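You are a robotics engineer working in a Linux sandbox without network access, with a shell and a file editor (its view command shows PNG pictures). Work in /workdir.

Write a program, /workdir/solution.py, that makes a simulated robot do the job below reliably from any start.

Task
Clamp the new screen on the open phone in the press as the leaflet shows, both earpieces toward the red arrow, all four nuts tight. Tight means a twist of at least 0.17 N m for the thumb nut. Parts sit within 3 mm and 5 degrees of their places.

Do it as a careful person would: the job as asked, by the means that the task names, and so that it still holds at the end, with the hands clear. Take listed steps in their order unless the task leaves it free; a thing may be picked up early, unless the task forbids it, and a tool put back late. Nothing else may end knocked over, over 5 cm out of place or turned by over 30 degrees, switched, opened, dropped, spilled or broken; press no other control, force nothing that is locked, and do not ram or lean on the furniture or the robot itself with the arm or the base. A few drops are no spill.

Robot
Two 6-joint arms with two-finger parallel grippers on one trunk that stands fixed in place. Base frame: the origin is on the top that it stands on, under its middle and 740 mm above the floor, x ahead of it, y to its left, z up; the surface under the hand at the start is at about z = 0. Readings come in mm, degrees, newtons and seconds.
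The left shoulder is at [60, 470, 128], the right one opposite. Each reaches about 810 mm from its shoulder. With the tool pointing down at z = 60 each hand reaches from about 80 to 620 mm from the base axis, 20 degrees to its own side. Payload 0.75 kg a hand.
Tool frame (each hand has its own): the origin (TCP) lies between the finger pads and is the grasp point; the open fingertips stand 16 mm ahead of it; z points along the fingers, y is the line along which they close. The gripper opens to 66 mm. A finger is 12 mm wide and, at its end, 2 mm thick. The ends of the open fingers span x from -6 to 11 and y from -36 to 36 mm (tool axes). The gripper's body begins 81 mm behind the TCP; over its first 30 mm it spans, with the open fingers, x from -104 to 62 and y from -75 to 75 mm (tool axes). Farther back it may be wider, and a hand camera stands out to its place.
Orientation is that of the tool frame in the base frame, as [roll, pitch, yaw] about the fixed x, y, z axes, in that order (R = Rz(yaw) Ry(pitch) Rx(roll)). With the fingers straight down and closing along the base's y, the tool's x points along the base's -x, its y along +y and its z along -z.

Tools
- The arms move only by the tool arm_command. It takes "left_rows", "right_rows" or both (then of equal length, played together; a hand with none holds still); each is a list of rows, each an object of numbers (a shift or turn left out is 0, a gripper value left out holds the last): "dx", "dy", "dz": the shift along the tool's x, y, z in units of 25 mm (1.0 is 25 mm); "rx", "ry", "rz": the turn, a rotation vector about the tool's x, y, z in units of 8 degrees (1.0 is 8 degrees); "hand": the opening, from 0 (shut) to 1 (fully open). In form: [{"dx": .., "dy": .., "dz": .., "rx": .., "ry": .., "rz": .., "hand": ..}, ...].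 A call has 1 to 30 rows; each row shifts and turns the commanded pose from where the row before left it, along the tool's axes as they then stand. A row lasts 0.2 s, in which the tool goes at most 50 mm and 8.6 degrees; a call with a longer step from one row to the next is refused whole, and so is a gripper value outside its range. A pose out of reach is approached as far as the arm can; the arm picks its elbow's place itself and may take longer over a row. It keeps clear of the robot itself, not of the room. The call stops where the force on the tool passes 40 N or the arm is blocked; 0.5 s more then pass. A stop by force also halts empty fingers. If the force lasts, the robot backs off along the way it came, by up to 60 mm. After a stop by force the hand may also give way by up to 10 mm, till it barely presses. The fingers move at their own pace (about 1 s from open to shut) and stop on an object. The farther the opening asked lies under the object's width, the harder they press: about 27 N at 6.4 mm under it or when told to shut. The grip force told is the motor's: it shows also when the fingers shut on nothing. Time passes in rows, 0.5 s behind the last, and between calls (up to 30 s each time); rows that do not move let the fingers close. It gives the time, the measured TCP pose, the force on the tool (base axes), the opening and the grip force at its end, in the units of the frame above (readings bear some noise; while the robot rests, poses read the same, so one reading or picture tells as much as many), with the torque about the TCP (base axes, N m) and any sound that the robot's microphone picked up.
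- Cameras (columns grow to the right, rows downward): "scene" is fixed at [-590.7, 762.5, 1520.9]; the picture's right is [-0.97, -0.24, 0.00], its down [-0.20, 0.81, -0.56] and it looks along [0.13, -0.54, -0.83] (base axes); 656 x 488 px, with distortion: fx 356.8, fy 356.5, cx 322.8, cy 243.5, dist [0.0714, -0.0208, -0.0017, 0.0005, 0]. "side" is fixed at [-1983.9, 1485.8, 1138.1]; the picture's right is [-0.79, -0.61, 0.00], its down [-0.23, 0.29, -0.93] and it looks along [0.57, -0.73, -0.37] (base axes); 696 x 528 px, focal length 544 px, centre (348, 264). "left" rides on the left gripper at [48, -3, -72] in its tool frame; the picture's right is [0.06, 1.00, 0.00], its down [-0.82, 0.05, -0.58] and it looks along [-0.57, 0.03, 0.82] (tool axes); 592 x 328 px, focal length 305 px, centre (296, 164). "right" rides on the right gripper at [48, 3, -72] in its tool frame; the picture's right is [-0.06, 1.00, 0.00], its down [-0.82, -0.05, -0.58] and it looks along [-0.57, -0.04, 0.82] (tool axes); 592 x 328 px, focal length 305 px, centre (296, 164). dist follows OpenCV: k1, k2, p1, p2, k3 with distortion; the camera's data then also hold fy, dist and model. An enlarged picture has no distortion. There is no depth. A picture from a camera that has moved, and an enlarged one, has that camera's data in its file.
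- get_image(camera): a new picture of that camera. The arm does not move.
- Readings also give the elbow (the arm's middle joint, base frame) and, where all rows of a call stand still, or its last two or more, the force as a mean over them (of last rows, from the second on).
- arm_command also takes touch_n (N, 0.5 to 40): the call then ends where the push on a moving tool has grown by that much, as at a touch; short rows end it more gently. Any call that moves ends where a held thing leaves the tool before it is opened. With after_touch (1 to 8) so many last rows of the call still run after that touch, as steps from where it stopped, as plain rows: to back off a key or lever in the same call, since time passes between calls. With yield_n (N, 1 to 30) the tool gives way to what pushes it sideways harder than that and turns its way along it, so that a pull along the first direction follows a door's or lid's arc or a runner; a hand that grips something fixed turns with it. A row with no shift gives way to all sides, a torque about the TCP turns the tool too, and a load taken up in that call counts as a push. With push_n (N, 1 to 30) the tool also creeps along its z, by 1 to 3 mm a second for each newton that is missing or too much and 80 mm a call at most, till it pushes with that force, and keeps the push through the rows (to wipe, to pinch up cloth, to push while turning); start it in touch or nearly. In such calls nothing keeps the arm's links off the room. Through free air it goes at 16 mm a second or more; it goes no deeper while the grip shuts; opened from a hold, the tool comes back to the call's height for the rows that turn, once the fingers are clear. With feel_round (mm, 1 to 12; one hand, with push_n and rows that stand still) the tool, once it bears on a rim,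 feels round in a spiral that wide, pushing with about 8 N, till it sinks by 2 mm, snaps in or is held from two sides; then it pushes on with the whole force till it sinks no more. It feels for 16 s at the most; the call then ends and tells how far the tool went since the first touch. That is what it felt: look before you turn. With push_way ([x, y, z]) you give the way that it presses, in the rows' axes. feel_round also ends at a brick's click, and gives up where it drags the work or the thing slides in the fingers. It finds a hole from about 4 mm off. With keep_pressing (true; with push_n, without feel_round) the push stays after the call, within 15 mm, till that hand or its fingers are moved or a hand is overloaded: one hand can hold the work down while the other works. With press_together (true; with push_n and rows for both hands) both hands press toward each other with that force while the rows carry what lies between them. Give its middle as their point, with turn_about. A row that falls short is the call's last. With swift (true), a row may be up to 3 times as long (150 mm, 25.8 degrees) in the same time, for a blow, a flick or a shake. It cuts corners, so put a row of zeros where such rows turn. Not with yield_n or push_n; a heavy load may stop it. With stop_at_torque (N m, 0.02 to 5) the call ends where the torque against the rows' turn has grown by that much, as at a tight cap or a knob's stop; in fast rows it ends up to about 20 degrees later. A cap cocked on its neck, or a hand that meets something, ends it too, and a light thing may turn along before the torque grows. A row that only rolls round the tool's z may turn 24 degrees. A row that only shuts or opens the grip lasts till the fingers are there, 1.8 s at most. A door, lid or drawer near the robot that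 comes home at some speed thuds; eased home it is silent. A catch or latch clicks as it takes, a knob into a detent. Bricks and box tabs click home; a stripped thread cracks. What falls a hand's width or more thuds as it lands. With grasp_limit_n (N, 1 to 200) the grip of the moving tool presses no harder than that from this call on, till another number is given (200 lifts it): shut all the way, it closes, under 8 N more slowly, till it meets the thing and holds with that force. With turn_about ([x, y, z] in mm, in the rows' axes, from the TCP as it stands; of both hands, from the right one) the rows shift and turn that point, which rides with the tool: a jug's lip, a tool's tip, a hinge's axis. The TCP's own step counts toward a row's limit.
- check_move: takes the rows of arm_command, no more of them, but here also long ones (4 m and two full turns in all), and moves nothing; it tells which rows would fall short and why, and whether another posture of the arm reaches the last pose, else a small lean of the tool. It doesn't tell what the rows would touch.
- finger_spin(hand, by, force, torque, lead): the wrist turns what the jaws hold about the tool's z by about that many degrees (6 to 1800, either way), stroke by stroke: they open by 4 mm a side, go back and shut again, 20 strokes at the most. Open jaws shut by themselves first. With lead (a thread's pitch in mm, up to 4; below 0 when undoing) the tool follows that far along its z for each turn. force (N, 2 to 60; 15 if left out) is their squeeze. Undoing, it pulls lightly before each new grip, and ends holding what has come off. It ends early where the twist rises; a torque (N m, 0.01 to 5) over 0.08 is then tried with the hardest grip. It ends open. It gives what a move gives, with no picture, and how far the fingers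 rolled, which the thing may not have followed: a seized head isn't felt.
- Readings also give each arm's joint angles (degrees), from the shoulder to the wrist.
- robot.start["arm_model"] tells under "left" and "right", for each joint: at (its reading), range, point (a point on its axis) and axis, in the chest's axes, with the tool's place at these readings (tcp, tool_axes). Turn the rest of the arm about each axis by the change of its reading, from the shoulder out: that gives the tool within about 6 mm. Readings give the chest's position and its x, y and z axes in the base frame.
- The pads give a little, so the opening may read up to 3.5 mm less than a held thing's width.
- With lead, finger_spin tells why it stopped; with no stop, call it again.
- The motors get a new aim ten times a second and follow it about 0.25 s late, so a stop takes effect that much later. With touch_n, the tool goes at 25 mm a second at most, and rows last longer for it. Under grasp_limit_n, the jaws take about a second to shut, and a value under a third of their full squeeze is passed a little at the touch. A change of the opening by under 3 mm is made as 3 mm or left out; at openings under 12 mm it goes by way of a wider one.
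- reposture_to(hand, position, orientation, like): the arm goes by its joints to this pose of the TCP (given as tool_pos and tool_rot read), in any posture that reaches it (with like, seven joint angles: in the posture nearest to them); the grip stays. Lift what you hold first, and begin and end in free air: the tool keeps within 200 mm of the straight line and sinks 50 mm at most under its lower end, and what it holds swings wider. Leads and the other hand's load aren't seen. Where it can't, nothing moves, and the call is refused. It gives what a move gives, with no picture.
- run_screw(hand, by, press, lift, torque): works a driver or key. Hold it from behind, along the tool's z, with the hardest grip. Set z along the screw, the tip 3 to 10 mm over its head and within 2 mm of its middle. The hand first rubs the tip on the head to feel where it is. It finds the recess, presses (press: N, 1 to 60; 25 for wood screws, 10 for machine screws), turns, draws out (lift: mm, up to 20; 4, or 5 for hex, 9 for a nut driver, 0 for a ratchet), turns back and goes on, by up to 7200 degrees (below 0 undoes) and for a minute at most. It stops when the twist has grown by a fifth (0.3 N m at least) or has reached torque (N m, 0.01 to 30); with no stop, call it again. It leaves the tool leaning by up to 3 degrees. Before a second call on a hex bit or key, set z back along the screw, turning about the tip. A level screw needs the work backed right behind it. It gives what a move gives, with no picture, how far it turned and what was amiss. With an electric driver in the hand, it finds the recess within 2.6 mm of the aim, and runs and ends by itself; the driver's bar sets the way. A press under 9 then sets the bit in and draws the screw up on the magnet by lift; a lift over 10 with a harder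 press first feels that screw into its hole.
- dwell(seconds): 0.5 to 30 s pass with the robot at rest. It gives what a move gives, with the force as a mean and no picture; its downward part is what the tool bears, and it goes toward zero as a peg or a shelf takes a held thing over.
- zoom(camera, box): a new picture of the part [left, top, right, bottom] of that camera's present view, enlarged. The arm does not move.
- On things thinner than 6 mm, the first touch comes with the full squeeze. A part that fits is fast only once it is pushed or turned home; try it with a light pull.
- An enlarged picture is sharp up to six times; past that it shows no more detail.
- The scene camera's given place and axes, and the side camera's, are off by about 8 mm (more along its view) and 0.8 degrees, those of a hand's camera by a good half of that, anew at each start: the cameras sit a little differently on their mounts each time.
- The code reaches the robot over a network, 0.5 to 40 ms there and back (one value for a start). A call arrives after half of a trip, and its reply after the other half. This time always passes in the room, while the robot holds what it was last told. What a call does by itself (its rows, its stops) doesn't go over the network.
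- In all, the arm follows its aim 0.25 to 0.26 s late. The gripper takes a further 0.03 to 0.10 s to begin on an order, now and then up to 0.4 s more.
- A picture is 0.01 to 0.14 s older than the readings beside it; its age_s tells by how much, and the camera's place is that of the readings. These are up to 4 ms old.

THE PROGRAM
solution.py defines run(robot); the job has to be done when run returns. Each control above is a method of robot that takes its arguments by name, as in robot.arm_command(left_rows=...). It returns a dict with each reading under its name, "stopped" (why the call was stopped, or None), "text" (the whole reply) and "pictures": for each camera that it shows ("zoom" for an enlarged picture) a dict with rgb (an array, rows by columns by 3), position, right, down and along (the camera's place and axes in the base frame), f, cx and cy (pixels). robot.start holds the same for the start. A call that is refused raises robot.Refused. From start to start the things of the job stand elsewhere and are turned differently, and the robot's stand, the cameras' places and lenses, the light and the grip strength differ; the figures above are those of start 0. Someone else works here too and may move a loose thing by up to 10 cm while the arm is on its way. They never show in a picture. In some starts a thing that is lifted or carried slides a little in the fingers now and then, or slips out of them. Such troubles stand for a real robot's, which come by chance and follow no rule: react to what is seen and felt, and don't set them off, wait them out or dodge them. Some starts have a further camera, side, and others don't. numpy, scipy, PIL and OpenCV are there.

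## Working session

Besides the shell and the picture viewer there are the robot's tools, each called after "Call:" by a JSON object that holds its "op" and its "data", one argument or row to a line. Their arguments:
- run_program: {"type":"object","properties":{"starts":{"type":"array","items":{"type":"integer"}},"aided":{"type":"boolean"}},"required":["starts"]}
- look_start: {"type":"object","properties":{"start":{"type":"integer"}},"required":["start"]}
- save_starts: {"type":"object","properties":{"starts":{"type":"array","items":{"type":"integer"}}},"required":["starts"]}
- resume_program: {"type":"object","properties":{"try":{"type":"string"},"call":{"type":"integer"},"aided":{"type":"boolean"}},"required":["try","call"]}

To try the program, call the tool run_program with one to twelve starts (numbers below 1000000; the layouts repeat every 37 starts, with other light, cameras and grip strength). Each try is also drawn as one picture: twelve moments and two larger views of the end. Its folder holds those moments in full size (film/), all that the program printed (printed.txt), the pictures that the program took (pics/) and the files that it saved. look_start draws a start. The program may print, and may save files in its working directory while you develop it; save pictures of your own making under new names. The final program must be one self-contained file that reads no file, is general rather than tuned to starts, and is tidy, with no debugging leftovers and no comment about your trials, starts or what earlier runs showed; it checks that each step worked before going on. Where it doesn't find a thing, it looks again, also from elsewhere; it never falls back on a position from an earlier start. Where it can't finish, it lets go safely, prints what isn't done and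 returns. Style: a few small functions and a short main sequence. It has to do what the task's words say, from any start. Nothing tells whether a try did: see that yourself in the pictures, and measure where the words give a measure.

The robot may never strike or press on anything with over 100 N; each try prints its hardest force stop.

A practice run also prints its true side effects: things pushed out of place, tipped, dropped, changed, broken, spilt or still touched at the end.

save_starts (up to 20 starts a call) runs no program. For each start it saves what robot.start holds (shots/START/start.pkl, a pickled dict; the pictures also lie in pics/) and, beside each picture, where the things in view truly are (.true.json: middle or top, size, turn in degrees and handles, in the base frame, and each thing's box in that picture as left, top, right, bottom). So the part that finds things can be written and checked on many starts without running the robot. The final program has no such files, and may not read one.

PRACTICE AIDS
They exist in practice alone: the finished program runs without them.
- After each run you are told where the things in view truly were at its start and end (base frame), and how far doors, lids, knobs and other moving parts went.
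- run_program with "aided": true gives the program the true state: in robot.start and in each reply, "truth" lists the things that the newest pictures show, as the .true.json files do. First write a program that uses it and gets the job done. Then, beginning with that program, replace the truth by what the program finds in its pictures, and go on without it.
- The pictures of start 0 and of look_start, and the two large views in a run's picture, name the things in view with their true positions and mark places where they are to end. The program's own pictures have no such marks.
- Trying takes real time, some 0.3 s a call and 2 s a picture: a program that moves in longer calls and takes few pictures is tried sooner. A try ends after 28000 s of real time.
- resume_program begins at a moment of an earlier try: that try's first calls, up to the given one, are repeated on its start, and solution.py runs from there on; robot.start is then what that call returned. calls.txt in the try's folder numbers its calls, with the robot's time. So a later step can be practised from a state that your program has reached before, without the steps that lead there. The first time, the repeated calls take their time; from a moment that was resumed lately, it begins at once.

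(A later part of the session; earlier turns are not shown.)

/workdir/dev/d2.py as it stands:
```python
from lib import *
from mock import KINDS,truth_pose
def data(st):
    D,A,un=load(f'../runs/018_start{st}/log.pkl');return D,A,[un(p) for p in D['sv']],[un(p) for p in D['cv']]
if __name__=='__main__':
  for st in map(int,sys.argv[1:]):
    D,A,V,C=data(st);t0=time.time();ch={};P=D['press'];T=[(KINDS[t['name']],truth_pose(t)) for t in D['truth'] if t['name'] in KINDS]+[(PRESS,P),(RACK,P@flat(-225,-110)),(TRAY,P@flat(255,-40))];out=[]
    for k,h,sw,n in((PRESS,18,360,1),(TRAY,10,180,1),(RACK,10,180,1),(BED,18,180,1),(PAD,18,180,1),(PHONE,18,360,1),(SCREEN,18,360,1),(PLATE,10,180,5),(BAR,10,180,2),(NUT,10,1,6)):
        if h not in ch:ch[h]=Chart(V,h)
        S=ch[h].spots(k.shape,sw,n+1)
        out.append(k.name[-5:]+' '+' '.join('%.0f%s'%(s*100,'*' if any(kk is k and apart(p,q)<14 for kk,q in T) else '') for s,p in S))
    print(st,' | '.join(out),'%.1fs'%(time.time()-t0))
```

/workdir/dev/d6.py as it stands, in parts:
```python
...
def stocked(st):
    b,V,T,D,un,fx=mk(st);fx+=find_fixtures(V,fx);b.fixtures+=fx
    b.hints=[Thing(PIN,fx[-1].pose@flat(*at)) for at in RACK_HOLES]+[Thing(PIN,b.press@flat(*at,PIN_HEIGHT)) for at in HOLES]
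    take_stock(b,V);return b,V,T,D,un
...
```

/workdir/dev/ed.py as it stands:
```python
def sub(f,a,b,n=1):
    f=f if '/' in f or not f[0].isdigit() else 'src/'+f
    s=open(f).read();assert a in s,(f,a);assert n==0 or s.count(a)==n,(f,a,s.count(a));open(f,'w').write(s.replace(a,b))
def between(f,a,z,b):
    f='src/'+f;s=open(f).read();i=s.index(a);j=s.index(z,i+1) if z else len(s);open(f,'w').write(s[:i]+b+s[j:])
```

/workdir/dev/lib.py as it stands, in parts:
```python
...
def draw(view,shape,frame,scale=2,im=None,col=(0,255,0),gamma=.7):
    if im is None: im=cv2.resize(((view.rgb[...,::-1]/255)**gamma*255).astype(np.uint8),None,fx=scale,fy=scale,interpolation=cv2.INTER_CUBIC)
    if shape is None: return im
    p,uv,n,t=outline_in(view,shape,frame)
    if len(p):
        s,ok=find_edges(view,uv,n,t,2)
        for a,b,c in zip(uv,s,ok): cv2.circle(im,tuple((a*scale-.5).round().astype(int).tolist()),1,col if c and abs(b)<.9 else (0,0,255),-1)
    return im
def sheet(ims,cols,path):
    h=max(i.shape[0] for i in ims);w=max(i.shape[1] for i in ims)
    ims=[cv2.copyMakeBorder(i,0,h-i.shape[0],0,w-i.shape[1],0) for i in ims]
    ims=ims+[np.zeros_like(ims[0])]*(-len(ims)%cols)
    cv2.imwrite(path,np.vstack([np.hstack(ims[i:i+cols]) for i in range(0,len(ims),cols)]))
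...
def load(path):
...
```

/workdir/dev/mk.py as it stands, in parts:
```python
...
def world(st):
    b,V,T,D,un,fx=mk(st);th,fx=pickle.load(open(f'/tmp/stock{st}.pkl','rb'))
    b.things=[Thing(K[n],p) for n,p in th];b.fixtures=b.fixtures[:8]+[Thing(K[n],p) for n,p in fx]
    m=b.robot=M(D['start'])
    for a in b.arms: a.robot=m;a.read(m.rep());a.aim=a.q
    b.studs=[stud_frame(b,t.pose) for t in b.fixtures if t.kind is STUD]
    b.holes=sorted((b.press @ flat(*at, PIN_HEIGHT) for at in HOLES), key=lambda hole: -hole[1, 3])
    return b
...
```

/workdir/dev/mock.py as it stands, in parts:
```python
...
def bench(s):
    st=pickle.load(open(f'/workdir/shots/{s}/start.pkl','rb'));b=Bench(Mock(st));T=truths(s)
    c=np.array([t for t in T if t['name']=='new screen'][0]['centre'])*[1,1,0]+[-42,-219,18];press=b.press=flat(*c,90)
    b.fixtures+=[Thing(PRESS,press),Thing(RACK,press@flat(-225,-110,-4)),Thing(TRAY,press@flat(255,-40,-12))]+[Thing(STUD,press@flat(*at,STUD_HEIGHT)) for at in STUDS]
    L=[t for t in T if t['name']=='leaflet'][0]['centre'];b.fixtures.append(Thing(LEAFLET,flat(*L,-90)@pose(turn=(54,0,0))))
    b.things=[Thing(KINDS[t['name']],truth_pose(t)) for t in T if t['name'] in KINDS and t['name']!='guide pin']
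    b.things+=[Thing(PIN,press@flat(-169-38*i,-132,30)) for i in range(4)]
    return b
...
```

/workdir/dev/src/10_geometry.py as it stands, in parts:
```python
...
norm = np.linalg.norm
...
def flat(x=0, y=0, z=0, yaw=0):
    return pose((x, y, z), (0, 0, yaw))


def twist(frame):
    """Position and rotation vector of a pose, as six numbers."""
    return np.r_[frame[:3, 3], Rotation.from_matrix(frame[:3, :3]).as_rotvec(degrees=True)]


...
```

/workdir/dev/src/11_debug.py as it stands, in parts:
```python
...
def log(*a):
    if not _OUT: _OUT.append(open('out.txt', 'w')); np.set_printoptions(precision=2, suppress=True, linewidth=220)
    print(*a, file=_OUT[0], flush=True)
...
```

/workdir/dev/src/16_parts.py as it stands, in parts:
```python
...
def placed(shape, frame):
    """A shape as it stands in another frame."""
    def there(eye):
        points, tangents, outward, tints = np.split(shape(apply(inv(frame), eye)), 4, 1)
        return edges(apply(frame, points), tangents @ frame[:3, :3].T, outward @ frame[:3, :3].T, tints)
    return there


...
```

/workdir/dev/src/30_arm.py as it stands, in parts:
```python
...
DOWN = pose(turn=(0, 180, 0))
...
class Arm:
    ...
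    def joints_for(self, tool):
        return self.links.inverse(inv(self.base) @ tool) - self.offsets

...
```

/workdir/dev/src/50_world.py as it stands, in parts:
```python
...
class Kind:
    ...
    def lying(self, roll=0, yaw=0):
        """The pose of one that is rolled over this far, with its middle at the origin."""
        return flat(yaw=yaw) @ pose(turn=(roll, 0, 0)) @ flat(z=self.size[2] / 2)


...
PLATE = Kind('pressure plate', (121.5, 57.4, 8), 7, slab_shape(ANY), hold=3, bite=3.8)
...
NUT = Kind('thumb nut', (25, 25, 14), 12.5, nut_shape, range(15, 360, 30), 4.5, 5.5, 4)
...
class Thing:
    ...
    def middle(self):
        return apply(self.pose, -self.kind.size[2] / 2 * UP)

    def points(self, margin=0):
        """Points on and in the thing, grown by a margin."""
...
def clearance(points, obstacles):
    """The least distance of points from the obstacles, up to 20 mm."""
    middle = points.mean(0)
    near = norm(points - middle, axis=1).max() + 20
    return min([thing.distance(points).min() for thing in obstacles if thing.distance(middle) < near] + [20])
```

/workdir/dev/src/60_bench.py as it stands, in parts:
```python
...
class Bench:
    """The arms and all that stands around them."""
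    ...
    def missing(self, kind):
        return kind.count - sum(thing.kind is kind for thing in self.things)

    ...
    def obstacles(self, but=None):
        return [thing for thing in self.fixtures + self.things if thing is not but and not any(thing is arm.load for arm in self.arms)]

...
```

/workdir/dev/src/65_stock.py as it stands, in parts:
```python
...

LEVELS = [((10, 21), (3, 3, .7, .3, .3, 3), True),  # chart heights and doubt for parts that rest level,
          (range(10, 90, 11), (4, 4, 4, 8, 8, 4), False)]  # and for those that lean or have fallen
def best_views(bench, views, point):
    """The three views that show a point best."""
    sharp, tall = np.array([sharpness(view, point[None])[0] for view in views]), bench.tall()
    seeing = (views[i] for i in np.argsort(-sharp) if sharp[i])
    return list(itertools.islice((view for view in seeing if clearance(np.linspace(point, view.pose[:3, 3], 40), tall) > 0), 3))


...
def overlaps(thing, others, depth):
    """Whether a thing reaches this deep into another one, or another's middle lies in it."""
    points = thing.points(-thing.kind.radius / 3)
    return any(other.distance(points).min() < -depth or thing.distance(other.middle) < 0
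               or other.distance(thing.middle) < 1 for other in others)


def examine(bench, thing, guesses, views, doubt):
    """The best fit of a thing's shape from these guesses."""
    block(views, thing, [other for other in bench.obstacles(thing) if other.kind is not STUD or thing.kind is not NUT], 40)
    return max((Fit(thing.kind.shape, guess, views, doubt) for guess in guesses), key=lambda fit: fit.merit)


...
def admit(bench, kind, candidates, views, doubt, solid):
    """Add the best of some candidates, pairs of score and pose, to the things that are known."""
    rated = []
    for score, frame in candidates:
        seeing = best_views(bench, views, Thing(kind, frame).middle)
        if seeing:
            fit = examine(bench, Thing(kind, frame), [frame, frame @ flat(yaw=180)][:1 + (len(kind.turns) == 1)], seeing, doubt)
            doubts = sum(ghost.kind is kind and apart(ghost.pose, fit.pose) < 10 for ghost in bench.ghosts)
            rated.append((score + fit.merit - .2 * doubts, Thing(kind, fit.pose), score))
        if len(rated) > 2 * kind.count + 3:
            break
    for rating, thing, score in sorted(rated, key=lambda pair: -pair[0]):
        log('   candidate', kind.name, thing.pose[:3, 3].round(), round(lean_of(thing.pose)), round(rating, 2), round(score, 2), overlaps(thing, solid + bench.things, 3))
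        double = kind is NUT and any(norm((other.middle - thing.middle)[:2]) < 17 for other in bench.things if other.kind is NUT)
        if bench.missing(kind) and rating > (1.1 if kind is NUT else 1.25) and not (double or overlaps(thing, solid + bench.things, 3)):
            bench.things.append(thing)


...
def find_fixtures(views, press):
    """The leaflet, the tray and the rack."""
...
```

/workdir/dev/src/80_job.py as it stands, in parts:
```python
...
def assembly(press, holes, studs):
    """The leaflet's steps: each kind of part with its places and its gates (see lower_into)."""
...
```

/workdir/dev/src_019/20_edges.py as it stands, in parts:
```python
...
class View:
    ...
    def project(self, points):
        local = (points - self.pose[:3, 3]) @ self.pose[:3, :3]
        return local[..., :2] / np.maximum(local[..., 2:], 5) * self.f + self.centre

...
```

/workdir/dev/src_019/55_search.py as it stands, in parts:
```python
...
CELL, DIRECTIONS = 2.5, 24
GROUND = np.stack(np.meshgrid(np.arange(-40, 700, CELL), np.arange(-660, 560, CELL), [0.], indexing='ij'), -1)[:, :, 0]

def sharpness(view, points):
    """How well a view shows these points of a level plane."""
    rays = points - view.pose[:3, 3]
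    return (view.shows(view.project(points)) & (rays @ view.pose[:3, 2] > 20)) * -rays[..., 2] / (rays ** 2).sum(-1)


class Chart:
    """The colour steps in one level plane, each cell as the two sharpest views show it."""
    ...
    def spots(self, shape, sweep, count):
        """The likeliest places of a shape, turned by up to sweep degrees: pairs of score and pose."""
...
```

View /tmp/a.png

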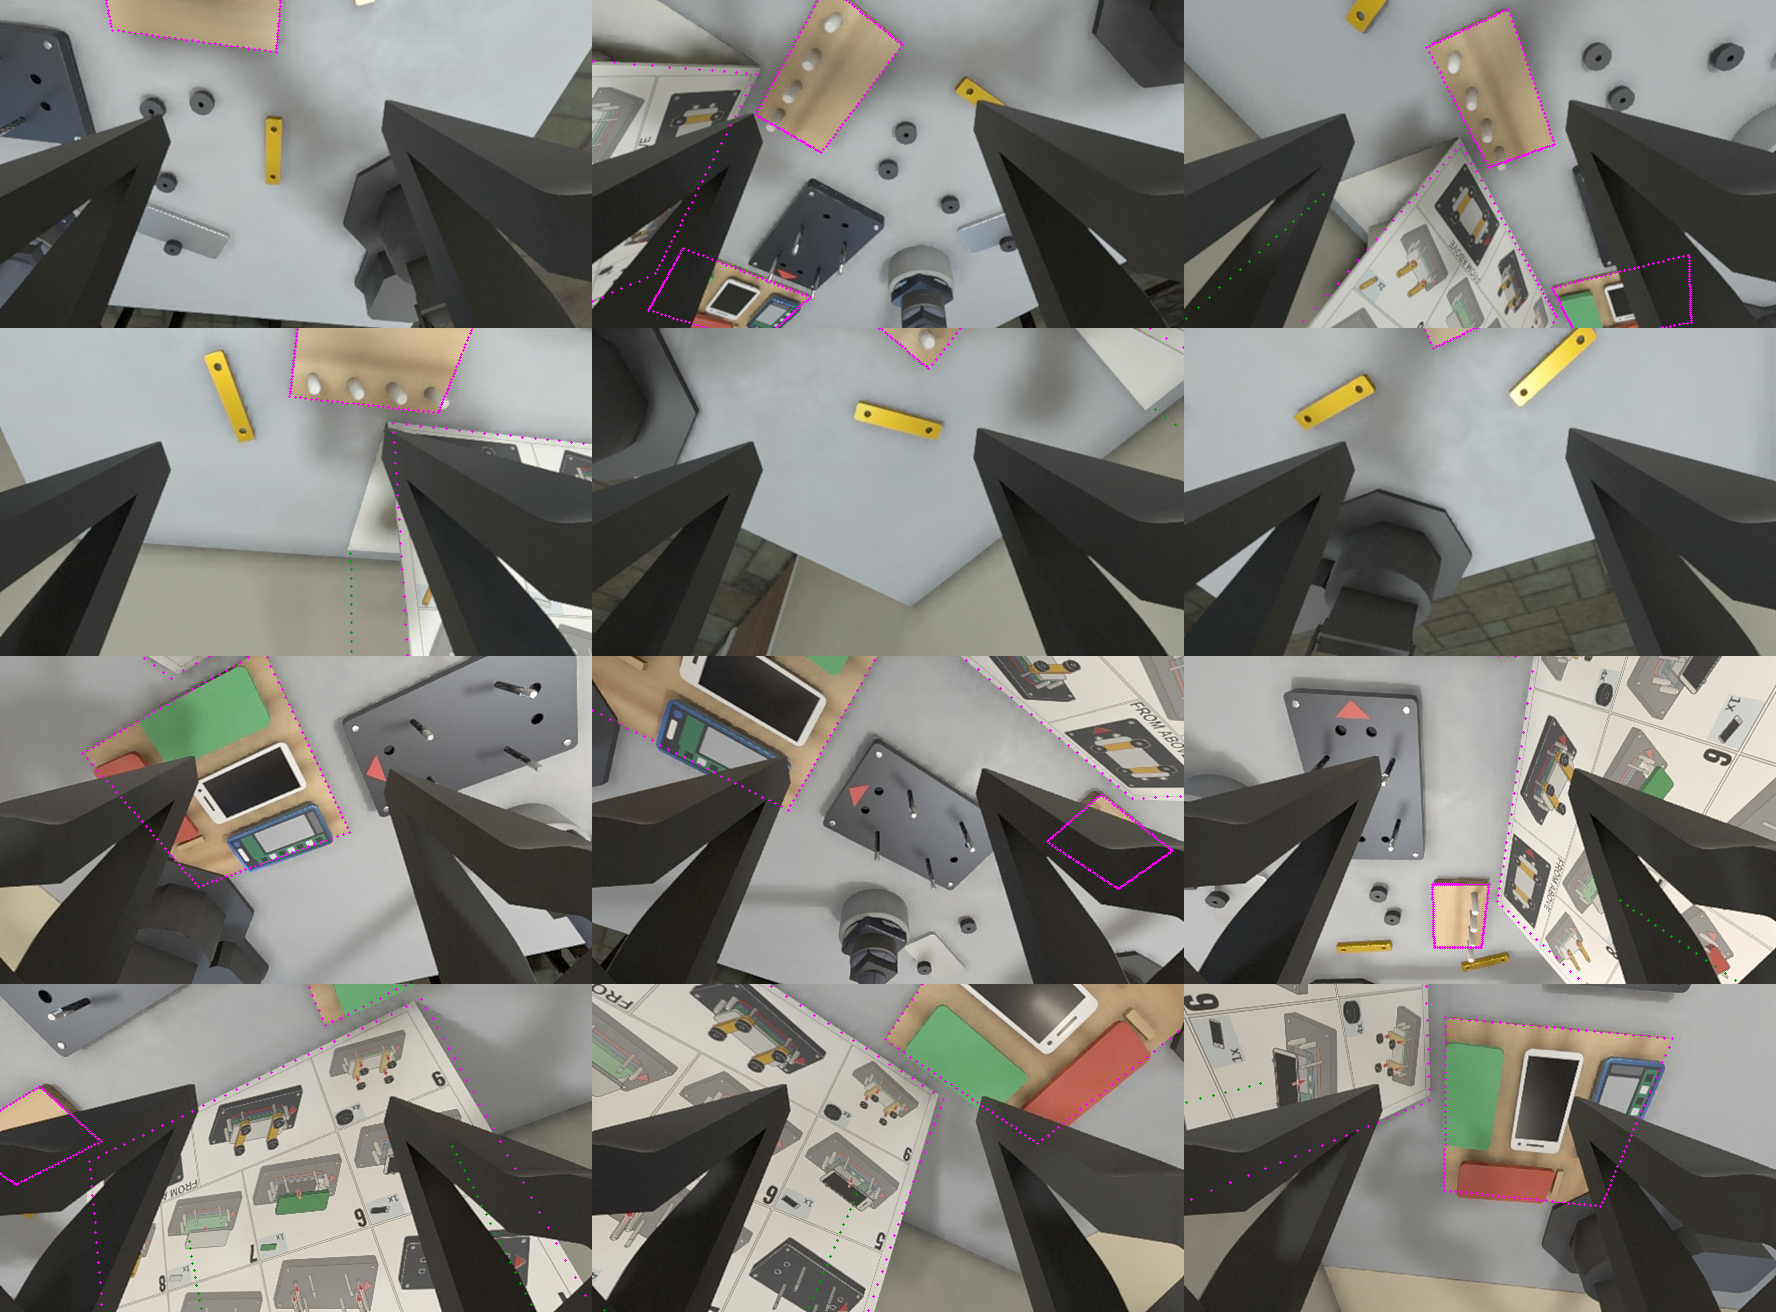

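```bash
cd /workdir/dev; export OMP_NUM_THREADS=1; python3 - <<'EOF'
from ed import *
sub('src/55_search.py','np.arange(-40, 700, CELL)','np.arange(-140, 660, CELL)')
sub('src/65_stock.py','''        if bench.missing(kind) and rating > (1.1 if kind is NUT else 1.25) and not (double or overlaps(thing, solid + bench.things, 3)):
            bench.things.append(thing)
''','''        absurd = double or clearance(thing.points(), bench.obstacles()) > 12 or overlaps(thing, solid + bench.things, 3)
        if bench.missing(kind) and rating > (1.1 if kind is NUT else 1.25) and not absurd:
            bench.things.append(thing)
''')
EOF
cat d6.py; cat mk.py
```

```text
from d2 import *
import lib
def mk(st):
    run='018' if os.path.exists(f'../runs/018_start{st}') else '016'
    D,A,un=load(f'../runs/{run}_start{st}/log.pkl');V=[un(p) for p in D['sv']];b=Bench(FakeRobot(D['start']));b.arms=[A['right'],A['left']];P=b.press=D['press']
    for a in b.arms: x,y,_=a.links.shoulder; a.home=flat(x+260,y,230)@DOWN
    fx=[Thing(PRESS,P)]+[Thing(STUD,P@flat(*at,STUD_HEIGHT)) for at in STUDS]
    T=[(KINDS[t['name']],truth_pose(t)) for t in D.get('truth',D['start']['truth']) if t['name'] in KINDS];return b,V,T,D,un,fx
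def stocked(st):
    b,V,T,D,un,fx=mk(st);fx+=find_fixtures(V,fx);b.fixtures+=fx
    b.hints=[Thing(PIN,fx[-1].pose@flat(*at)) for at in RACK_HOLES]+[Thing(PIN,b.press@flat(*at,PIN_HEIGHT)) for at in HOLES]
    take_stock(b,V);return b,V,T,D,un
if __name__=='__main__':
  for st in map(int,sys.argv[1:]):
    L=[];lib.log=lambda *a:L.append(a)
    t0=time.time();b,V,T,D,un=stocked(st)
    pickle.dump(([(t.kind.name,t.pose) for t in b.things],[(t.kind.name,t.pose) for t in b.fixtures[8:]]),open(f'/tmp/stock{st}.pkl','wb'))
    err=[(t.kind.name[-4:],round(min([norm(Thing(k,q).middle-t.middle) for k,q in T if k is t.kind] or [-1]))) for t in b.things if t.kind is not PIN]
    print('==',st,'%.0fs'%(time.time()-t0),[float(a[3]) for a in L if 'fixture' in a[0]],'missing',[k.name for k in PARTS if b.missing(k)],[e for e in err if e[1]>4],flush=True)
# dry run against the kinematic mock, with vision stubbed out
from d6 import *
import lib, mock
from mock import Mock
class M(Mock):
    Refused=KeyError
    def dwell(s,seconds):s.r['clock']+=seconds;return s.rep()
    def check_move(s,**k):
        h=[h for h in s.P if h+'_rows' in k][0];P=s.P[h]
        for r in k[h+'_rows']: P=P@pose([r.get(a,0)*25 for a in('dx','dy','dz')],[r.get(a,0)*8 for a in('rx','ry','rz')])
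        v=P[:2,3]-[60,470*(1 if h=='left' else -1)];rad=abs(P[:2,1]@unit(v))>.5;tilt=P[:2,2]@unit(v)
        return dict(text='would fall short: row 4, 5' if norm(v)<(155 if rad or abs(tilt)<.25 else 135) else 'ok')
    def rep(s):
        for h in('left','right'):
            s.r[h+'_ft_torque']=[0,0,.6]
            if s.r[h+'_opening']<1: s.r[h+'_opening']=22.1
        return Mock.rep(s)
K={k.name:k for k in PARTS+[PRESS,STUD,RACK,TRAY,LEAFLET]}
def world(st):
    b,V,T,D,un,fx=mk(st);th,fx=pickle.load(open(f'/tmp/stock{st}.pkl','rb'))
    b.things=[Thing(K[n],p) for n,p in th];b.fixtures=b.fixtures[:8]+[Thing(K[n],p) for n,p in fx]
    m=b.robot=M(D['start'])
    for a in b.arms: a.robot=m;a.read(m.rep());a.aim=a.q
    b.studs=[stud_frame(b,t.pose) for t in b.fixtures if t.kind is STUD]
    b.holes=sorted((b.press @ flat(*at, PIN_HEIGHT) for at in HOLES), key=lambda hole: -hole[1, 3])
    return b
lib.refit=lambda *a:True;lib.identify=lambda *a:True;lib.check_grip=lambda *a:None;lib.refit_hold=lambda *a:0;lib.find_collar=lambda *a:None
lib.look_around=lambda b:None;lib.take_stock=lambda *a:None
_pp=Bench.plan_push;_po=lib.push_out
def pp(b,t,a): b.last=_pp(b,t,a);return b.last
def po(b,t):
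    r=_po(b,t)
    if r: t.pose=pose(b.last[1]*.8)@t.pose;print('push',t.kind.name,t.middle.round(),twist(b.last[0]@DOWN).round(),b.last[1].round())
    return r
Bench.plan_push=pp;lib.push_out=po
Arm.aim_for=lambda s,q,w:q;Arm.close_up=lambda s,p:None
if __name__=='__main__':
  for st in map(int,sys.argv[1:]):
    L=[];lib.log=lambda *a:L.append(a);b=world(st);t0=time.time();out=[]
    try:
        *stack,nuts=assembly(b.press,b.holes,b.studs)
        for step,fn in [(s,install) for s in stack]+[(nuts,clamp)]:
            for i in range(26):
                n=len(L);t1=time.time();r=fn(b,*step)
                for a in L[n:]:
                    if a[0] in('PICK','ASIDE'):out.append('%s%s:%s'%('' if a[0]=='PICK' else 'ASIDE ',a[1][-4:],a[2][0]))
                    if a[0]=='  grip' and (abs(a[1][4])>1 or abs(a[1][3])>1):out[-1]+='(p%d)'%norm(a[1][3:5])
                    if 'rooms' in a[0] and max(a[1])<8:out.append('room%d'%max(a[1]))
                if time.time()-t1>8:out.append('%ds'%(time.time()-t1))
                if r:break
            else: raise Trouble('endless')
    except Trouble as e: out.append('TROUBLE '+str(e))
    print('==',st,[round(lean_of(s)) for s in b.studs if lean_of(s)>.5],'%.0fs'%(time.time()-t0),' '.join(out),flush=True)
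```

```bash
cd /workdir/dev; export OMP_NUM_THREADS=1; python3 - <<'EOF'
from ed import *
sub('d6.py',"""    run='018' if os.path.exists(f'../runs/018_start{st}') else '016'""","""    run='028' if st>=20 else '018' if os.path.exists(f'../runs/018_start{st}') else '016'""")
sub('d6.py',"fx+=find_fixtures(V,fx)","fx+=find_fixtures(V,fx[0])")
EOF
python3 - <<'EOF'
import pickle
D=pickle.load(open('/workdir/runs/028_start22/log.pkl','rb'));print(D.keys(),[ (t['name'],t['centre']) for t in D['start'].get('truth',[])])
EOF
(python3 d6.py 22 20 21 23 24 25 26 27 28 29 30 31 0 1 2 3 > /tmp/o1.txt 2>&1 &  python3 d6.py 4 5 6 7 8 9 10 11 12 13 14 15 16 17 18 19 > /tmp/o2.txt 2>&1; wait); cat /tmp/o1.txt /tmp/o2.txt
```

```text
dict_keys(['sv', 'cv', 'press', 'cal', 'start', 'data', 'fixtures']) [('press bed', [237.0, 379.0, 17.0]), ('open phone', [130.0, 264.0, 18.0]), ('new screen', [208.0, 264.0, 15.0]), ('press pad', [288.0, 265.0, 18.0]), ('pressure plate', [-34.0, -146.0, 4.0]), ('clamp bar', [121.0, -262.0, 5.0]), ('clamp bar', [330.0, -313.0, 5.0]), ('thumb nut', [-53.0, -133.0, 15.0]), ('thumb nut', [175.0, -183.0, 7.0]), ('thumb nut', [60.0, -133.0, 7.0]), ('leaflet', [431.0, 58.0, 133.0])]
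== 22 13s [0.52, 0.49, 0.77] missing [] [('bed', 7), ('hone', 5), ('reen', 5), (' nut', 55), (' nut', 16)]
== 20 11s [0.73, 0.61, 0.89] missing [] []
== 21 12s [0.59, 0.63, 0.92] missing [] [(' nut', 204), (' nut', 340), (' nut', 188)]
== 23 14s [0.75, 0.64, 0.88] missing [] [('pad', 5), (' bar', 7), (' bar', 7), ('late', 5), (' nut', 8), (' nut', 6), (' nut', 6), (' nut', 209)]
== 24 11s [0.73, 0.63, 0.83] missing [] []
== 25 11s [0.68, 0.57, 0.91] missing [] []
== 26 13s [0.7, 0.63, 0.87] missing [] [('hone', 5), (' nut', 27)]
== 27 11s [0.71, 0.65, 0.88] missing [] [('bed', 9), ('hone', 8), ('reen', 8), ('pad', 8), (' nut', 7), (' nut', 6), (' nut', 6)]
== 28 12s [0.68, 0.6, 0.91] missing [] [('bed', 8), ('hone', 7), ('reen', 7), ('pad', 7), ('late', 5), (' nut', 6), (' nut', 206), (' nut', 6)]
== 29 11s [0.73, 0.68, 0.89] missing [] []
== 30 11s [0.66, 0.6, 0.88] missing [] []
== 31 14s [0.75, 0.73, 0.87] missing [] [('bed', 5), ('reen', 5), ('pad', 5), (' bar', 5), ('late', 6), (' nut', 208), (' nut', 5), (' nut', 98), (' nut', 5), (' bar', 22)]
== 0 9s [0.72, 0.64, 0.83] missing [] [(' nut', 6)]
== 1 8s [0.63, 0.72, 0.91] missing [] [('bed', 5)]
== 2 9s [0.76, 0.63, 0.89] missing [] [('reen', 5), ('pad', 5), (' nut', 5), (' nut', 6)]
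== 3 8s [0.72, 0.68, 0.85] missing [] []
== 4 11s [0.63, 0.65, 0.86] missing [] [('bed', 11), ('hone', 11), ('reen', 11), ('pad', 11), (' bar', 9), (' bar', 10), ('late', 11), (' nut', 10), (' nut', 9), (' nut', 11), (' nut', 11)]
== 5 11s [0.64, 0.59, 0.88] missing [] []
== 6 11s [0.66, 0.61, 0.89] missing [] [('bed', 5), ('hone', 5), ('reen', 5), (' bar', 6), (' bar', 5), ('late', 5), (' nut', 5), (' nut', 5)]
== 7 10s [0.77, 0.7, 0.88] missing [] [('bed', 5), ('hone', 5), ('reen', 5), ('pad', 7), (' bar', 6), (' bar', 9), (' nut', 6), (' nut', 5), (' nut', 5), (' nut', 7)]
== 8 11s [0.6, 0.61, 0.88] missing [] [('bed', 6), ('hone', 7), ('reen', 6), ('pad', 6), (' bar', 7), (' bar', 7), ('late', 8), (' nut', 307), (' nut', 7), (' nut', 347), (' nut', 7)]
== 9 11s [0.73, 0.64, 0.91] missing [] []
== 10 10s [0.8, 0.58, 0.87] missing [] [(' bar', 9), ('late', 6), (' nut', 5), (' nut', 5), (' nut', 6), (' nut', 7)]
== 11 11s [0.69, 0.69, 0.87] missing [] [('bed', 5), ('hone', 5), ('reen', 6), ('pad', 5), (' bar', 7), (' bar', 7), ('late', 7), (' nut', 7), (' nut', 7), (' nut', 7), (' nut', 6)]
== 12 11s [0.69, 0.62, 0.92] missing [] [('bed', 5), (' nut', 119), (' nut', 221)]
== 13 11s [0.73, 0.66, 0.88] missing [] [(' nut', 5)]
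== 14 12s [0.55, 0.55, 0.88] missing [] [('bed', 11), ('hone', 10), ('reen', 10), ('pad', 10), (' bar', 10), (' bar', 8), ('late', 9), (' nut', 286), (' nut', 210), (' nut', 468), (' nut', 10)]
== 15 11s [0.7, 0.47, 0.88] missing [] []
== 16 11s [0.68, 0.53, 0.91] missing [] []
== 17 10s [0.62, 0.71, 0.95] missing [] [('pad', 5), (' bar', 7), ('late', 6), (' nut', 6), (' nut', 7), (' nut', 7), (' nut', 5)]
== 18 9s [0.6, 0.53, 0.9] missing [] [(' bar', 6), ('late', 7), (' nut', 5), (' nut', 6), (' nut', 5)]
== 19 9s [0.73, 0.77, 0.89] missing [] []
```

```bash
cd /workdir/dev; export OMP_NUM_THREADS=1; python3 - <<'EOF'
from d6 import *
L=[];lib.log=lambda *a:L.append(a)
b,V,T,D,un=stocked(22)
for a in L:
    if 'STOCK' in a[0] or ('candidate' in a[0] and a[1] in('thumb nut','pressure plate')): print(*a)
EOF
(python3 mk.py 22 20 21 23 24 25 > /tmp/o1.txt 2>&1 &  python3 mk.py 26 27 28 29 30 31 > /tmp/o2.txt 2>&1; wait); cat /tmp/o1.txt /tmp/o2.txt
```

```text
   candidate pressure plate [ -31. -144.    8.] 0 1.35 0.67 False
   candidate pressure plate [177. 117.  25.] 0 1.15 0.61 False
   candidate pressure plate [165. 183.   8.] 0 1.12 0.6 False
   candidate pressure plate [182. 183.   8.] 0 1.09 0.58 False
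   candidate pressure plate [177. -22.  25.] 0 0.88 0.56 False
   candidate pressure plate [180. -44.  26.] 0 0.84 0.6 False
   candidate thumb nut [ 178. -182.   14.] 0 1.77 0.86 False
   candidate thumb nut [ 178. -182.   14.] 0 1.73 0.83 True
   candidate thumb nut [ 163. -130.   15.] 0 1.66 0.8 False
   candidate thumb nut [ 163. -129.   14.] 0 1.63 0.76 True
   candidate thumb nut [  63. -132.   14.] 0 1.6 0.78 False
   candidate thumb nut [  63. -132.   14.] 0 1.58 0.77 True
   candidate thumb nut [ -40. -123.   22.] 0 1.05 0.69 False
   candidate thumb nut [ 102. -262.   24.] 0 0.93 0.54 False
   candidate thumb nut [ 164. -259.   25.] 0 0.84 0.54 False
   candidate thumb nut [ 299. -321.   24.] 0 0.75 0.5 False
   candidate thumb nut [ 357. -300.   24.] 0 0.73 0.52 False
   candidate thumb nut [286. 338.  28.] 0 0.64 0.43 False
   candidate thumb nut [ 179. -183.   16.] 3 1.61 0.71 True
   candidate thumb nut [ -34. -118.   35.] 4 1.61 0.71 False
   candidate thumb nut [ -42. -125.   29.] 2 1.58 0.69 False
   candidate thumb nut [  74. -142.   31.] 4 1.23 0.76 False
   candidate thumb nut [ 171. -140.   32.] 6 1.13 0.75 False
   candidate thumb nut [  82. -149.   44.] 8 1.11 0.76 False
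   candidate thumb nut [  94. -159.   55.] 9 1.09 0.74 False
   candidate thumb nut [ 103. -167.   67.] 13 1.07 0.7 False
   candidate thumb nut [ 176. -145.   41.] 5 1.05 0.72 False
   candidate thumb nut [ 185. -162.   64.] 4 1.0 0.71 False
   candidate thumb nut [ 176. -149.   44.] 5 0.95 0.67 False
   candidate thumb nut [ 191. -168.   70.] 15 0.88 0.65 False
STOCK [('bed', 244, 378, 18, 0), ('hone', 135, 265, 18, 0), ('reen', 213, 264, 16, 0), ('pad', 292, 265, 18, 0), (' bar', 125, -261, 6, 0), (' bar', 332, -313, 5, 0), ('late', -31, -144, 4, 0), (' nut', 178, -182, 7, 0), (' nut', 163, -130, 8, 0), (' nut', 63, -132, 7, 0), (' nut', -42, -125, 22, 2)] missing []
== 22 [] 11s ASIDE  pin:r  pin:l ASIDE  pin:r  pin:l  pin:r  pin:r bed:l hone:l reen:l pad:l late:r room-1  bar:r ASIDE  bar:r  bar:r  nut:r  nut:r  nut:r ASIDE  nut:r room-18  nut:l
== 20 [] 11s  pin:r  pin:r  pin:r  pin:r bed:l hone:l reen:l pad:l late:r  bar:r  bar:r  nut:r  nut:r  nut:r ASIDE  nut:r(p16)  nut:l
== 21 [] 11s  pin:r  pin:r  pin:r  pin:r bed:l hone:l reen:l pad:l ASIDE  nut:r(p8) late:r  bar:r(p8)  bar:r  nut:r  nut:l  nut:r  nut:r
== 23 [] 21s  pin:r(p8)  pin:r(p8)  pin:r  pin:r bed:l(p25) hone:l(p25) reen:l(p25) pad:l(p25) late:r  bar:r  bar:r  nut:r  nut:r  nut:r ASIDE  nut:l(p32)  nut:r
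== 24 [] 15s ASIDE  pin:r  pin:l ASIDE  pin:r  pin:l  pin:r  pin:r bed:l hone:l reen:l pad:l ASIDE  nut:r late:r  bar:r ASIDE  bar:r  bar:l  nut:r  nut:r ASIDE  nut:r  nut:l ASIDE  nut:r(p9)  nut:l
== 25 [] 10s  pin:r  pin:r  pin:r  pin:r bed:l hone:l reen:l pad:l late:r  bar:r  bar:r  nut:l  nut:r  nut:r  nut:r
== 26 [] 17s  pin:r(p8)  pin:r(p8)  pin:r  pin:r bed:l(p24) hone:l(p25) reen:l(p25) pad:l(p25) late:r  bar:r  bar:r room-1  nut:r  nut:r  nut:r  nut:r
== 27 [] 9s  pin:r(p8)  pin:r(p8)  pin:r  pin:r bed:l hone:l reen:l pad:l late:r  bar:r  bar:r  nut:r  nut:l  nut:l  nut:r
== 28 [] 9s  pin:r  pin:r  pin:r  pin:r bed:l hone:l reen:l pad:l late:r  bar:r  bar:r  nut:r  nut:l  nut:r  nut:r
== 29 [3] 13s ASIDE  pin:r(p8)  pin:l(p13) ASIDE  pin:r  pin:l(p13)  pin:r  pin:r bed:l hone:l reen:l pad:l late:r(p16)  bar:l  bar:r  nut:r ASIDE  nut:r  nut:l ASIDE  nut:r  nut:l ASIDE  nut:r  nut:l
== 30 [] 9s  pin:r  pin:r  pin:r  pin:r bed:l hone:l reen:l pad:l late:r  bar:r  bar:r  nut:r  nut:r  nut:r  nut:r
== 31 [] 17s  pin:r(p8)  pin:r(p8)  pin:r  pin:r bed:l(p25) hone:l(p25) reen:l(p25) pad:l(p25) late:r  bar:r  bar:r  nut:r  nut:r  nut:r ASIDE  nut:r(p8)  nut:r
```

```bash
cd /workdir/dev; export OMP_NUM_THREADS=1; cat > l3.py <<'EOF'
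from d6 import *
L=[];lib.log=lambda *a:L.append(a)
b,V,T,D,un=stocked(22)
nut=[t for t in b.things if t.kind is NUT][-1];pl=[t for t in b.things if t.kind is PLATE][0]
print(twist(pl.pose),[ (k.name,twist(q)) for k,q in T if k in(PLATE,NUT)])
b.things.remove(nut)
tr=Thing(NUT,flat(-50,-132,22))
vs=best_views(b,V,tr.middle);print([V.index(v) for v in vs],[sharpness(v,tr.middle[None]) for v in V])
f=examine(b,tr,[tr.pose],vs,LEVELS[0][1]);print(twist(f.pose),f.merit,f.match,f.count)
ims=[]
for v in vs:
    for p in (f.pose,nut.pose):
        im=draw(v,nut_shape,p,6);im=draw(v,PLATE.shape,pl.pose,6,im,(255,255,0));c=(v.project(tr.middle)*6).astype(int)
        ims.append(im[max(c[1]-200,0):c[1]+200,max(c[0]-300,0):c[0]+300])
sheet(ims,2,'/tmp/a.png')
ch=Chart(V,21)
print([(round(s,2),p[:3,3]) for s,p in ch.spots(placed(NUT.shape,flat(z=-7)@NUT.lying(0)),1,50) if p[0,3]<30])
EOF
python3 l3.py
```

```text
[ -30.94 -144.45    7.93    0.04    0.13   67.18] [('pressure plate', array([ -34., -146.,    8.,   -0.,   -0., -112.])), ('thumb nut', array([ -53., -133.,   22.,    0.,    0.,    5.])), ('thumb nut', array([ 175., -183.,   14.,   -0.,   -0., -111.])), ('thumb nut', array([  60., -133.,   14.,    0.,    0.,  124.]))]
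[0, 7] [array([0.]), array([0.]), array([0.]), array([0.]), array([0.]), array([0.]), array([0.]), array([0.]), array([0.]), array([0.]), array([0.]), array([0.])]
[ -49.74 -131.65   22.31    0.     -0.03    0.06] 0.9323467230443975 0.9767441860465116 126.0
[(np.float32(0.69), array([ -38.75, -118.75,   21.  ])), (np.float32(0.42), array([-71.25, -81.25,  21.  ])), (np.float32(0.42), array([ -21.25, -426.25,   21.  ])), (np.float32(0.42), array([ -8.75, 436.25,  21.  ])), (np.float32(0.42), array([-101.25,  -71.25,   21.  ]))]
```

View /tmp/a.png

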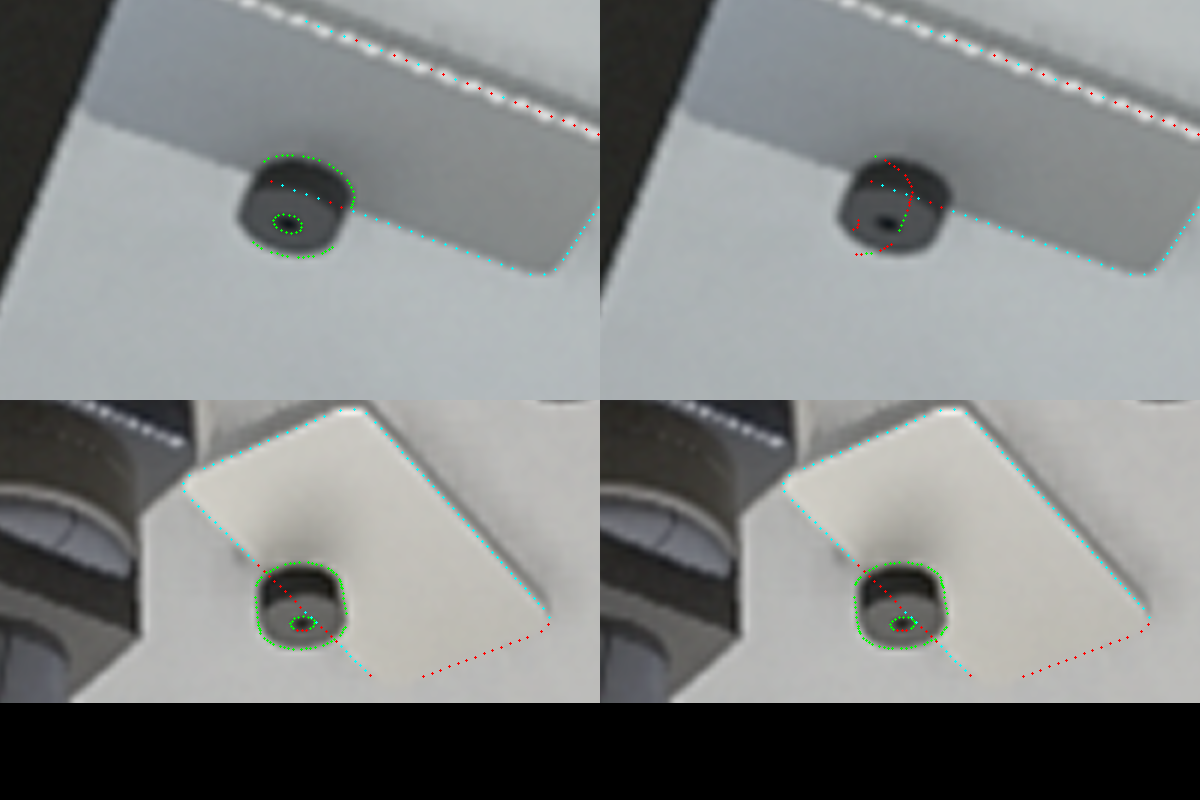

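```bash
cd /workdir/dev; export OMP_NUM_THREADS=1; mkdir -p /tmp/old; cp /tmp/stock*.pkl /tmp/old/; python3 - <<'EOF'
from ed import *
sub('src/65_stock.py','LEVELS = [((10, 21)','LEVELS = [((10, 18)')
EOF
(python3 d6.py 22 20 21 23 24 25 26 27 28 29 30 31 0 1 2 3 > /tmp/o1.txt 2>&1 &  python3 d6.py 4 5 6 7 8 9 10 11 12 13 14 15 16 17 18 19 > /tmp/o2.txt 2>&1; wait); cat > cmp.py <<'EOF'
import pickle,numpy as np
for s in range(32):
    a=pickle.load(open(f'/tmp/old/stock{s}.pkl','rb'))[0];b=pickle.load(open(f'/tmp/stock{s}.pkl','rb'))[0]
    out=[]
    for n,p in b:
        d,q=min((((np.linalg.norm(p[:3,3]-q[:3,3])+ (30*np.linalg.norm(p[:3,0]-q[:3,0]) if n in('phone','screen') else 0)),q) for m,q in a if m==n),key=lambda x:x[0])
        if d>2: out.append((n,p[:3,3].round().tolist(),q[:3,3].round().tolist()))
    print(s,len(a),len(b),out)
EOF
python3 cmp.py
```

```text
0 15 15 []
1 15 15 []
2 15 15 []
3 15 15 []
4 15 15 []
5 15 15 []
6 15 15 []
7 15 15 []
8 15 15 []
9 15 15 []
10 15 15 []
11 15 15 []
12 15 15 []
13 15 15 []
14 15 15 []
15 15 15 []
16 15 15 []
17 15 15 []
18 15 15 []
19 15 15 []
20 15 15 []
21 15 15 []
22 15 15 [('thumb nut', [-50.0, -132.0, 22.0], [-42.0, -125.0, 29.0])]
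23 15 15 []
24 15 15 []
25 15 15 []
26 15 15 []
27 15 15 []
28 15 15 []
29 15 15 []
30 15 15 []
31 15 15 []
```

```bash
cd /workdir/dev; export OMP_NUM_THREADS=1; python3 mk.py 22; cat > l4.py <<'EOF'
from mk import *
_cross=Bench.cross
def cross(b,arm,goal,opening=None):
    n=len(L);t=arm.tool;_cross(b,arm,goal,opening)
    for a in L[n:]:
        if 'rooms' in a[0]: print('cross',arm.side,arm.load and arm.load.kind.name,twist(t@DOWN).round(),twist(goal@DOWN).round(),a[1], 'q',arm.joints_for(t).round(),arm.joints_for(goal).round())
Bench.cross=cross
for st in map(int,sys.argv[1:]):
    L=[];lib.log=lambda *a:L.append(a);b=world(st)
    *stack,nuts=assembly(b.press,b.holes,b.studs)
    for step,fn in [(s,install) for s in stack]+[(nuts,clamp)]:
        for i in range(26):
            n=len(L);r=fn(b,*step)
            for a in L[n:]:
                if a[0] in('PICK','ASIDE','  grip'):print(*a)
            if r:break
EOF
python3 l4.py 22 | tail -42
```

```text
== 22 [] 11s ASIDE  pin:r  pin:l ASIDE  pin:r  pin:l  pin:r  pin:r bed:l hone:l reen:l pad:l ASIDE  nut:r room-3 room-18 late:r  bar:r ASIDE  bar:r  bar:r  nut:l  nut:r  nut:r ASIDE  nut:r  nut:l
  grip [  1.  -1.  -6.  -0.  -0. -60.] 22.0 [ 44.   7. 120.  -1.  54.  12.] [ 78.  27.  88.  -1.  66. -14.]
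PICK bed left 110.60000000000052
  grip [ 1.  0. 10.  0. -0.  0.] 66 [-25. -14. 147.  -3.  49. -31.] [-74.  23.  95.  -4.  63.  11.]
PICK phone left 185.69999999999902
  grip [ -1.   0.  10.   0.  -0. 180.] 66 [-69. -12. 145.  -4.  49.  17.] [-74.  23.  94.  -4.  64.  11.]
PICK screen left 209.5999999999985
  grip [ -1.   0.  13.   0.  -0. 180.] 66 [-52.  -5. 137.  -4.  49.  34.] [-74.  22.  94.  -4.  65.  11.]
PICK pad left 231.79999999999797
  grip [ -1.   0.  10.   0.  -0. 180.] 66 [-40.   4. 126.  -3.  52.  47.] [-74.  22.  93.  -3.  66.  11.]
cross right None [ 320. -470.  230.    0.   -0.    0.] [ -23. -149.  122.    0.   -0.  138.] [ -4.13  -3.84 -10.64 -10.64] q [  1. -19. 109.  -1.  91.  -2.] [105.  -1. 112.  -1.  70. -36.]
cross right thumb nut [ -50. -132.   44.   -0.   -0.  135.] [279.  28.  35.   0.  -0.  90.] [-21.57 -18.07 -18.59 -18.07] q [108.  10. 115.  -1.  56. -29.] [ 67.  44.  59.  -1.  78. -26.]
ASIDE thumb nut right [ -50. -132.   15.] 0 160.39999999999964
  grip [  0.  -0.   6.   0.  -0. 135.] 37.0 to [279.  28.  14.   0.   0. -45.]
cross right None [279.  28.  70.   0.  -0.  90.] [ -35. -141.  115.   14.   11. -104.] [-22.47  17.    17.    17.  ] q [ 67.  43.  55.  -1.  83. -26.] [ 112.   -6.  121.  -11.   54. -141.]
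cross right pressure plate [ -32. -146.   33.   -0.    0. -113.] [172.  46. 101.   0.  -0.  90.] [-23.88  -2.6   12.05  -2.6 ] q [ 106.    8.  120.   -0.   53. -144.] [ 78.  38.  58.  -1.  85. -14.]
PICK pressure plate right 285.7999999999963
  grip [ -1.   0.  10.   0.  -0. 180.] 66 [ 106.   10.  121.   -0.   50. -144.] [ 78.  39.  63.  -1.  79. -14.]
PICK clamp bar right 319.49999999999517
  grip [ 1.  0.  8.  0. -0.  0.] 29.6 [ 73.  -9. 145.  -1.  45.  67.] [77. 31. 77. -1. 74. 75.]
ASIDE clamp bar right [ 332. -313.    5.] 0 343.9999999999945
  grip [ 1.  0.  8.  0. -0.  0.] 29.6 to [ 166. -264.   10.    0.    0.   60.]
PICK clamp bar right 365.0999999999939
  grip [ 1.  0.  9.  0. -0.  0.] 29.6 [ 63.  -6. 143.  -1.  45.   1.] [79. 49. 44. -1. 89. 76.]
PICK thumb nut left 259.59999999999724
  grip [ -0.   0.   6.  -0.  -0. -45.] 37.0 [-62.  34.  80.  -3.  67.  23.] [-71.  28.  77.  -3.  77.  -1.]
PICK thumb nut right 392.5999999999931
  grip [-0. -0.  6.  0. -0. 75.] 37.0 [ 74.  13. 117.  -1.  52.  -4.] [81. 28. 77. -1. 76.  3.]
cross right None [139.   7. 138.  -0.  -0. -87.] [139.   7. 108.   0.  -0.  78.] [11.25 17.   17.   17.  ] q [ 81.  26.  71.  -1.  84. 165.] [81. 27. 75. -1. 79. -0.]
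cross right None [139.   7. 135.   0.   0.  30.] [  52. -161.  114.    0.   -0.   60.] [-8.29 17.   17.   17.  ] q [81. 26. 71. -1. 84. 48.] [ 92.  -5. 118.  -1.  68.  30.]
cross right thumb nut [  63. -132.   36.    0.   -0.   45.] [139.  83. 104.   2.  -2.  75.] [-16.78  17.    17.    17.  ] q [ 90.   8. 120.  -1.  53.  42.] [82. 44. 46. -1. 89.  5.]
PICK thumb nut right 589.9999999999981
  grip [-0. -0.  6.  0. -0. 45.] 37.0 [ 90.  10. 121.  -1.  51.  42.] [82. 47. 44. -1. 90.  5.]
ASIDE thumb nut right [ 178. -182.    7.] 0 619.9000000000023
  grip [-0. -0.  6.  0. -0. 75.] 37.0 to [279.  28.  14.   0.   0.  15.]
cross right None [279.  28.  70.  -0.   0.  90.] [ 320. -470.  230.    0.   -0.    0.] [ 0.63 17.   17.   17.  ] q [ 67.  43.  55.  -1.  83. -26.] [  1. -19. 109.  -1.  91.  -2.]
PICK thumb nut left 702.9000000000125
  grip [   0.    0.    6.   -0.   -0. -105.] 37.0 [-62.  34.  80.  -3.  67.  23.] [-68.  14.  98.  -3.  69.   2.]
cross left None [139.   7. 135.  -0.  -0. -20.] [139.  83. 103.  -0.  -0. -90.] [14.43 17.   17.   17.  ] q [-79.  22.  76.  -3.  83. -64.] [-77.  10. 101.  -3.  70.   8.]
cross left None [139.   7. 135.  -0.  -0. -20.] [139.  83. 103.  -0.  -0. -89.] [14.53 17.   17.   17.  ] q [-79.  22.  76.  -3.  83. -64.] [-77.  10. 101.  -3.  70.   8.]
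cross left None [139.   7. 135.  -0.  -0. -21.] [139.  83. 103.  -0.  -0. -89.] [14.13 17.   17.   17.  ] q [-79.  22.  76.  -3.  83. -63.] [-77.  10. 101.  -3.  70.   8.]
cross left None [139.   7. 135.  -0.  -0. -22.] [139.  83. 103.  -0.  -0. -90.] [13.34 17.   17.   17.  ] q [-79.  22.  76.  -3.  83. -62.] [-77.  10. 101.  -3.  70.   8.]
cross left None [139.   7. 135.   0.  -0. -24.] [139.  83. 103.  -0.  -0. -91.] [12.41 17.   17.   17.  ] q [-79.  22.  76.  -3.  83. -60.] [-77.  10. 101.  -3.  70.  10.]
```

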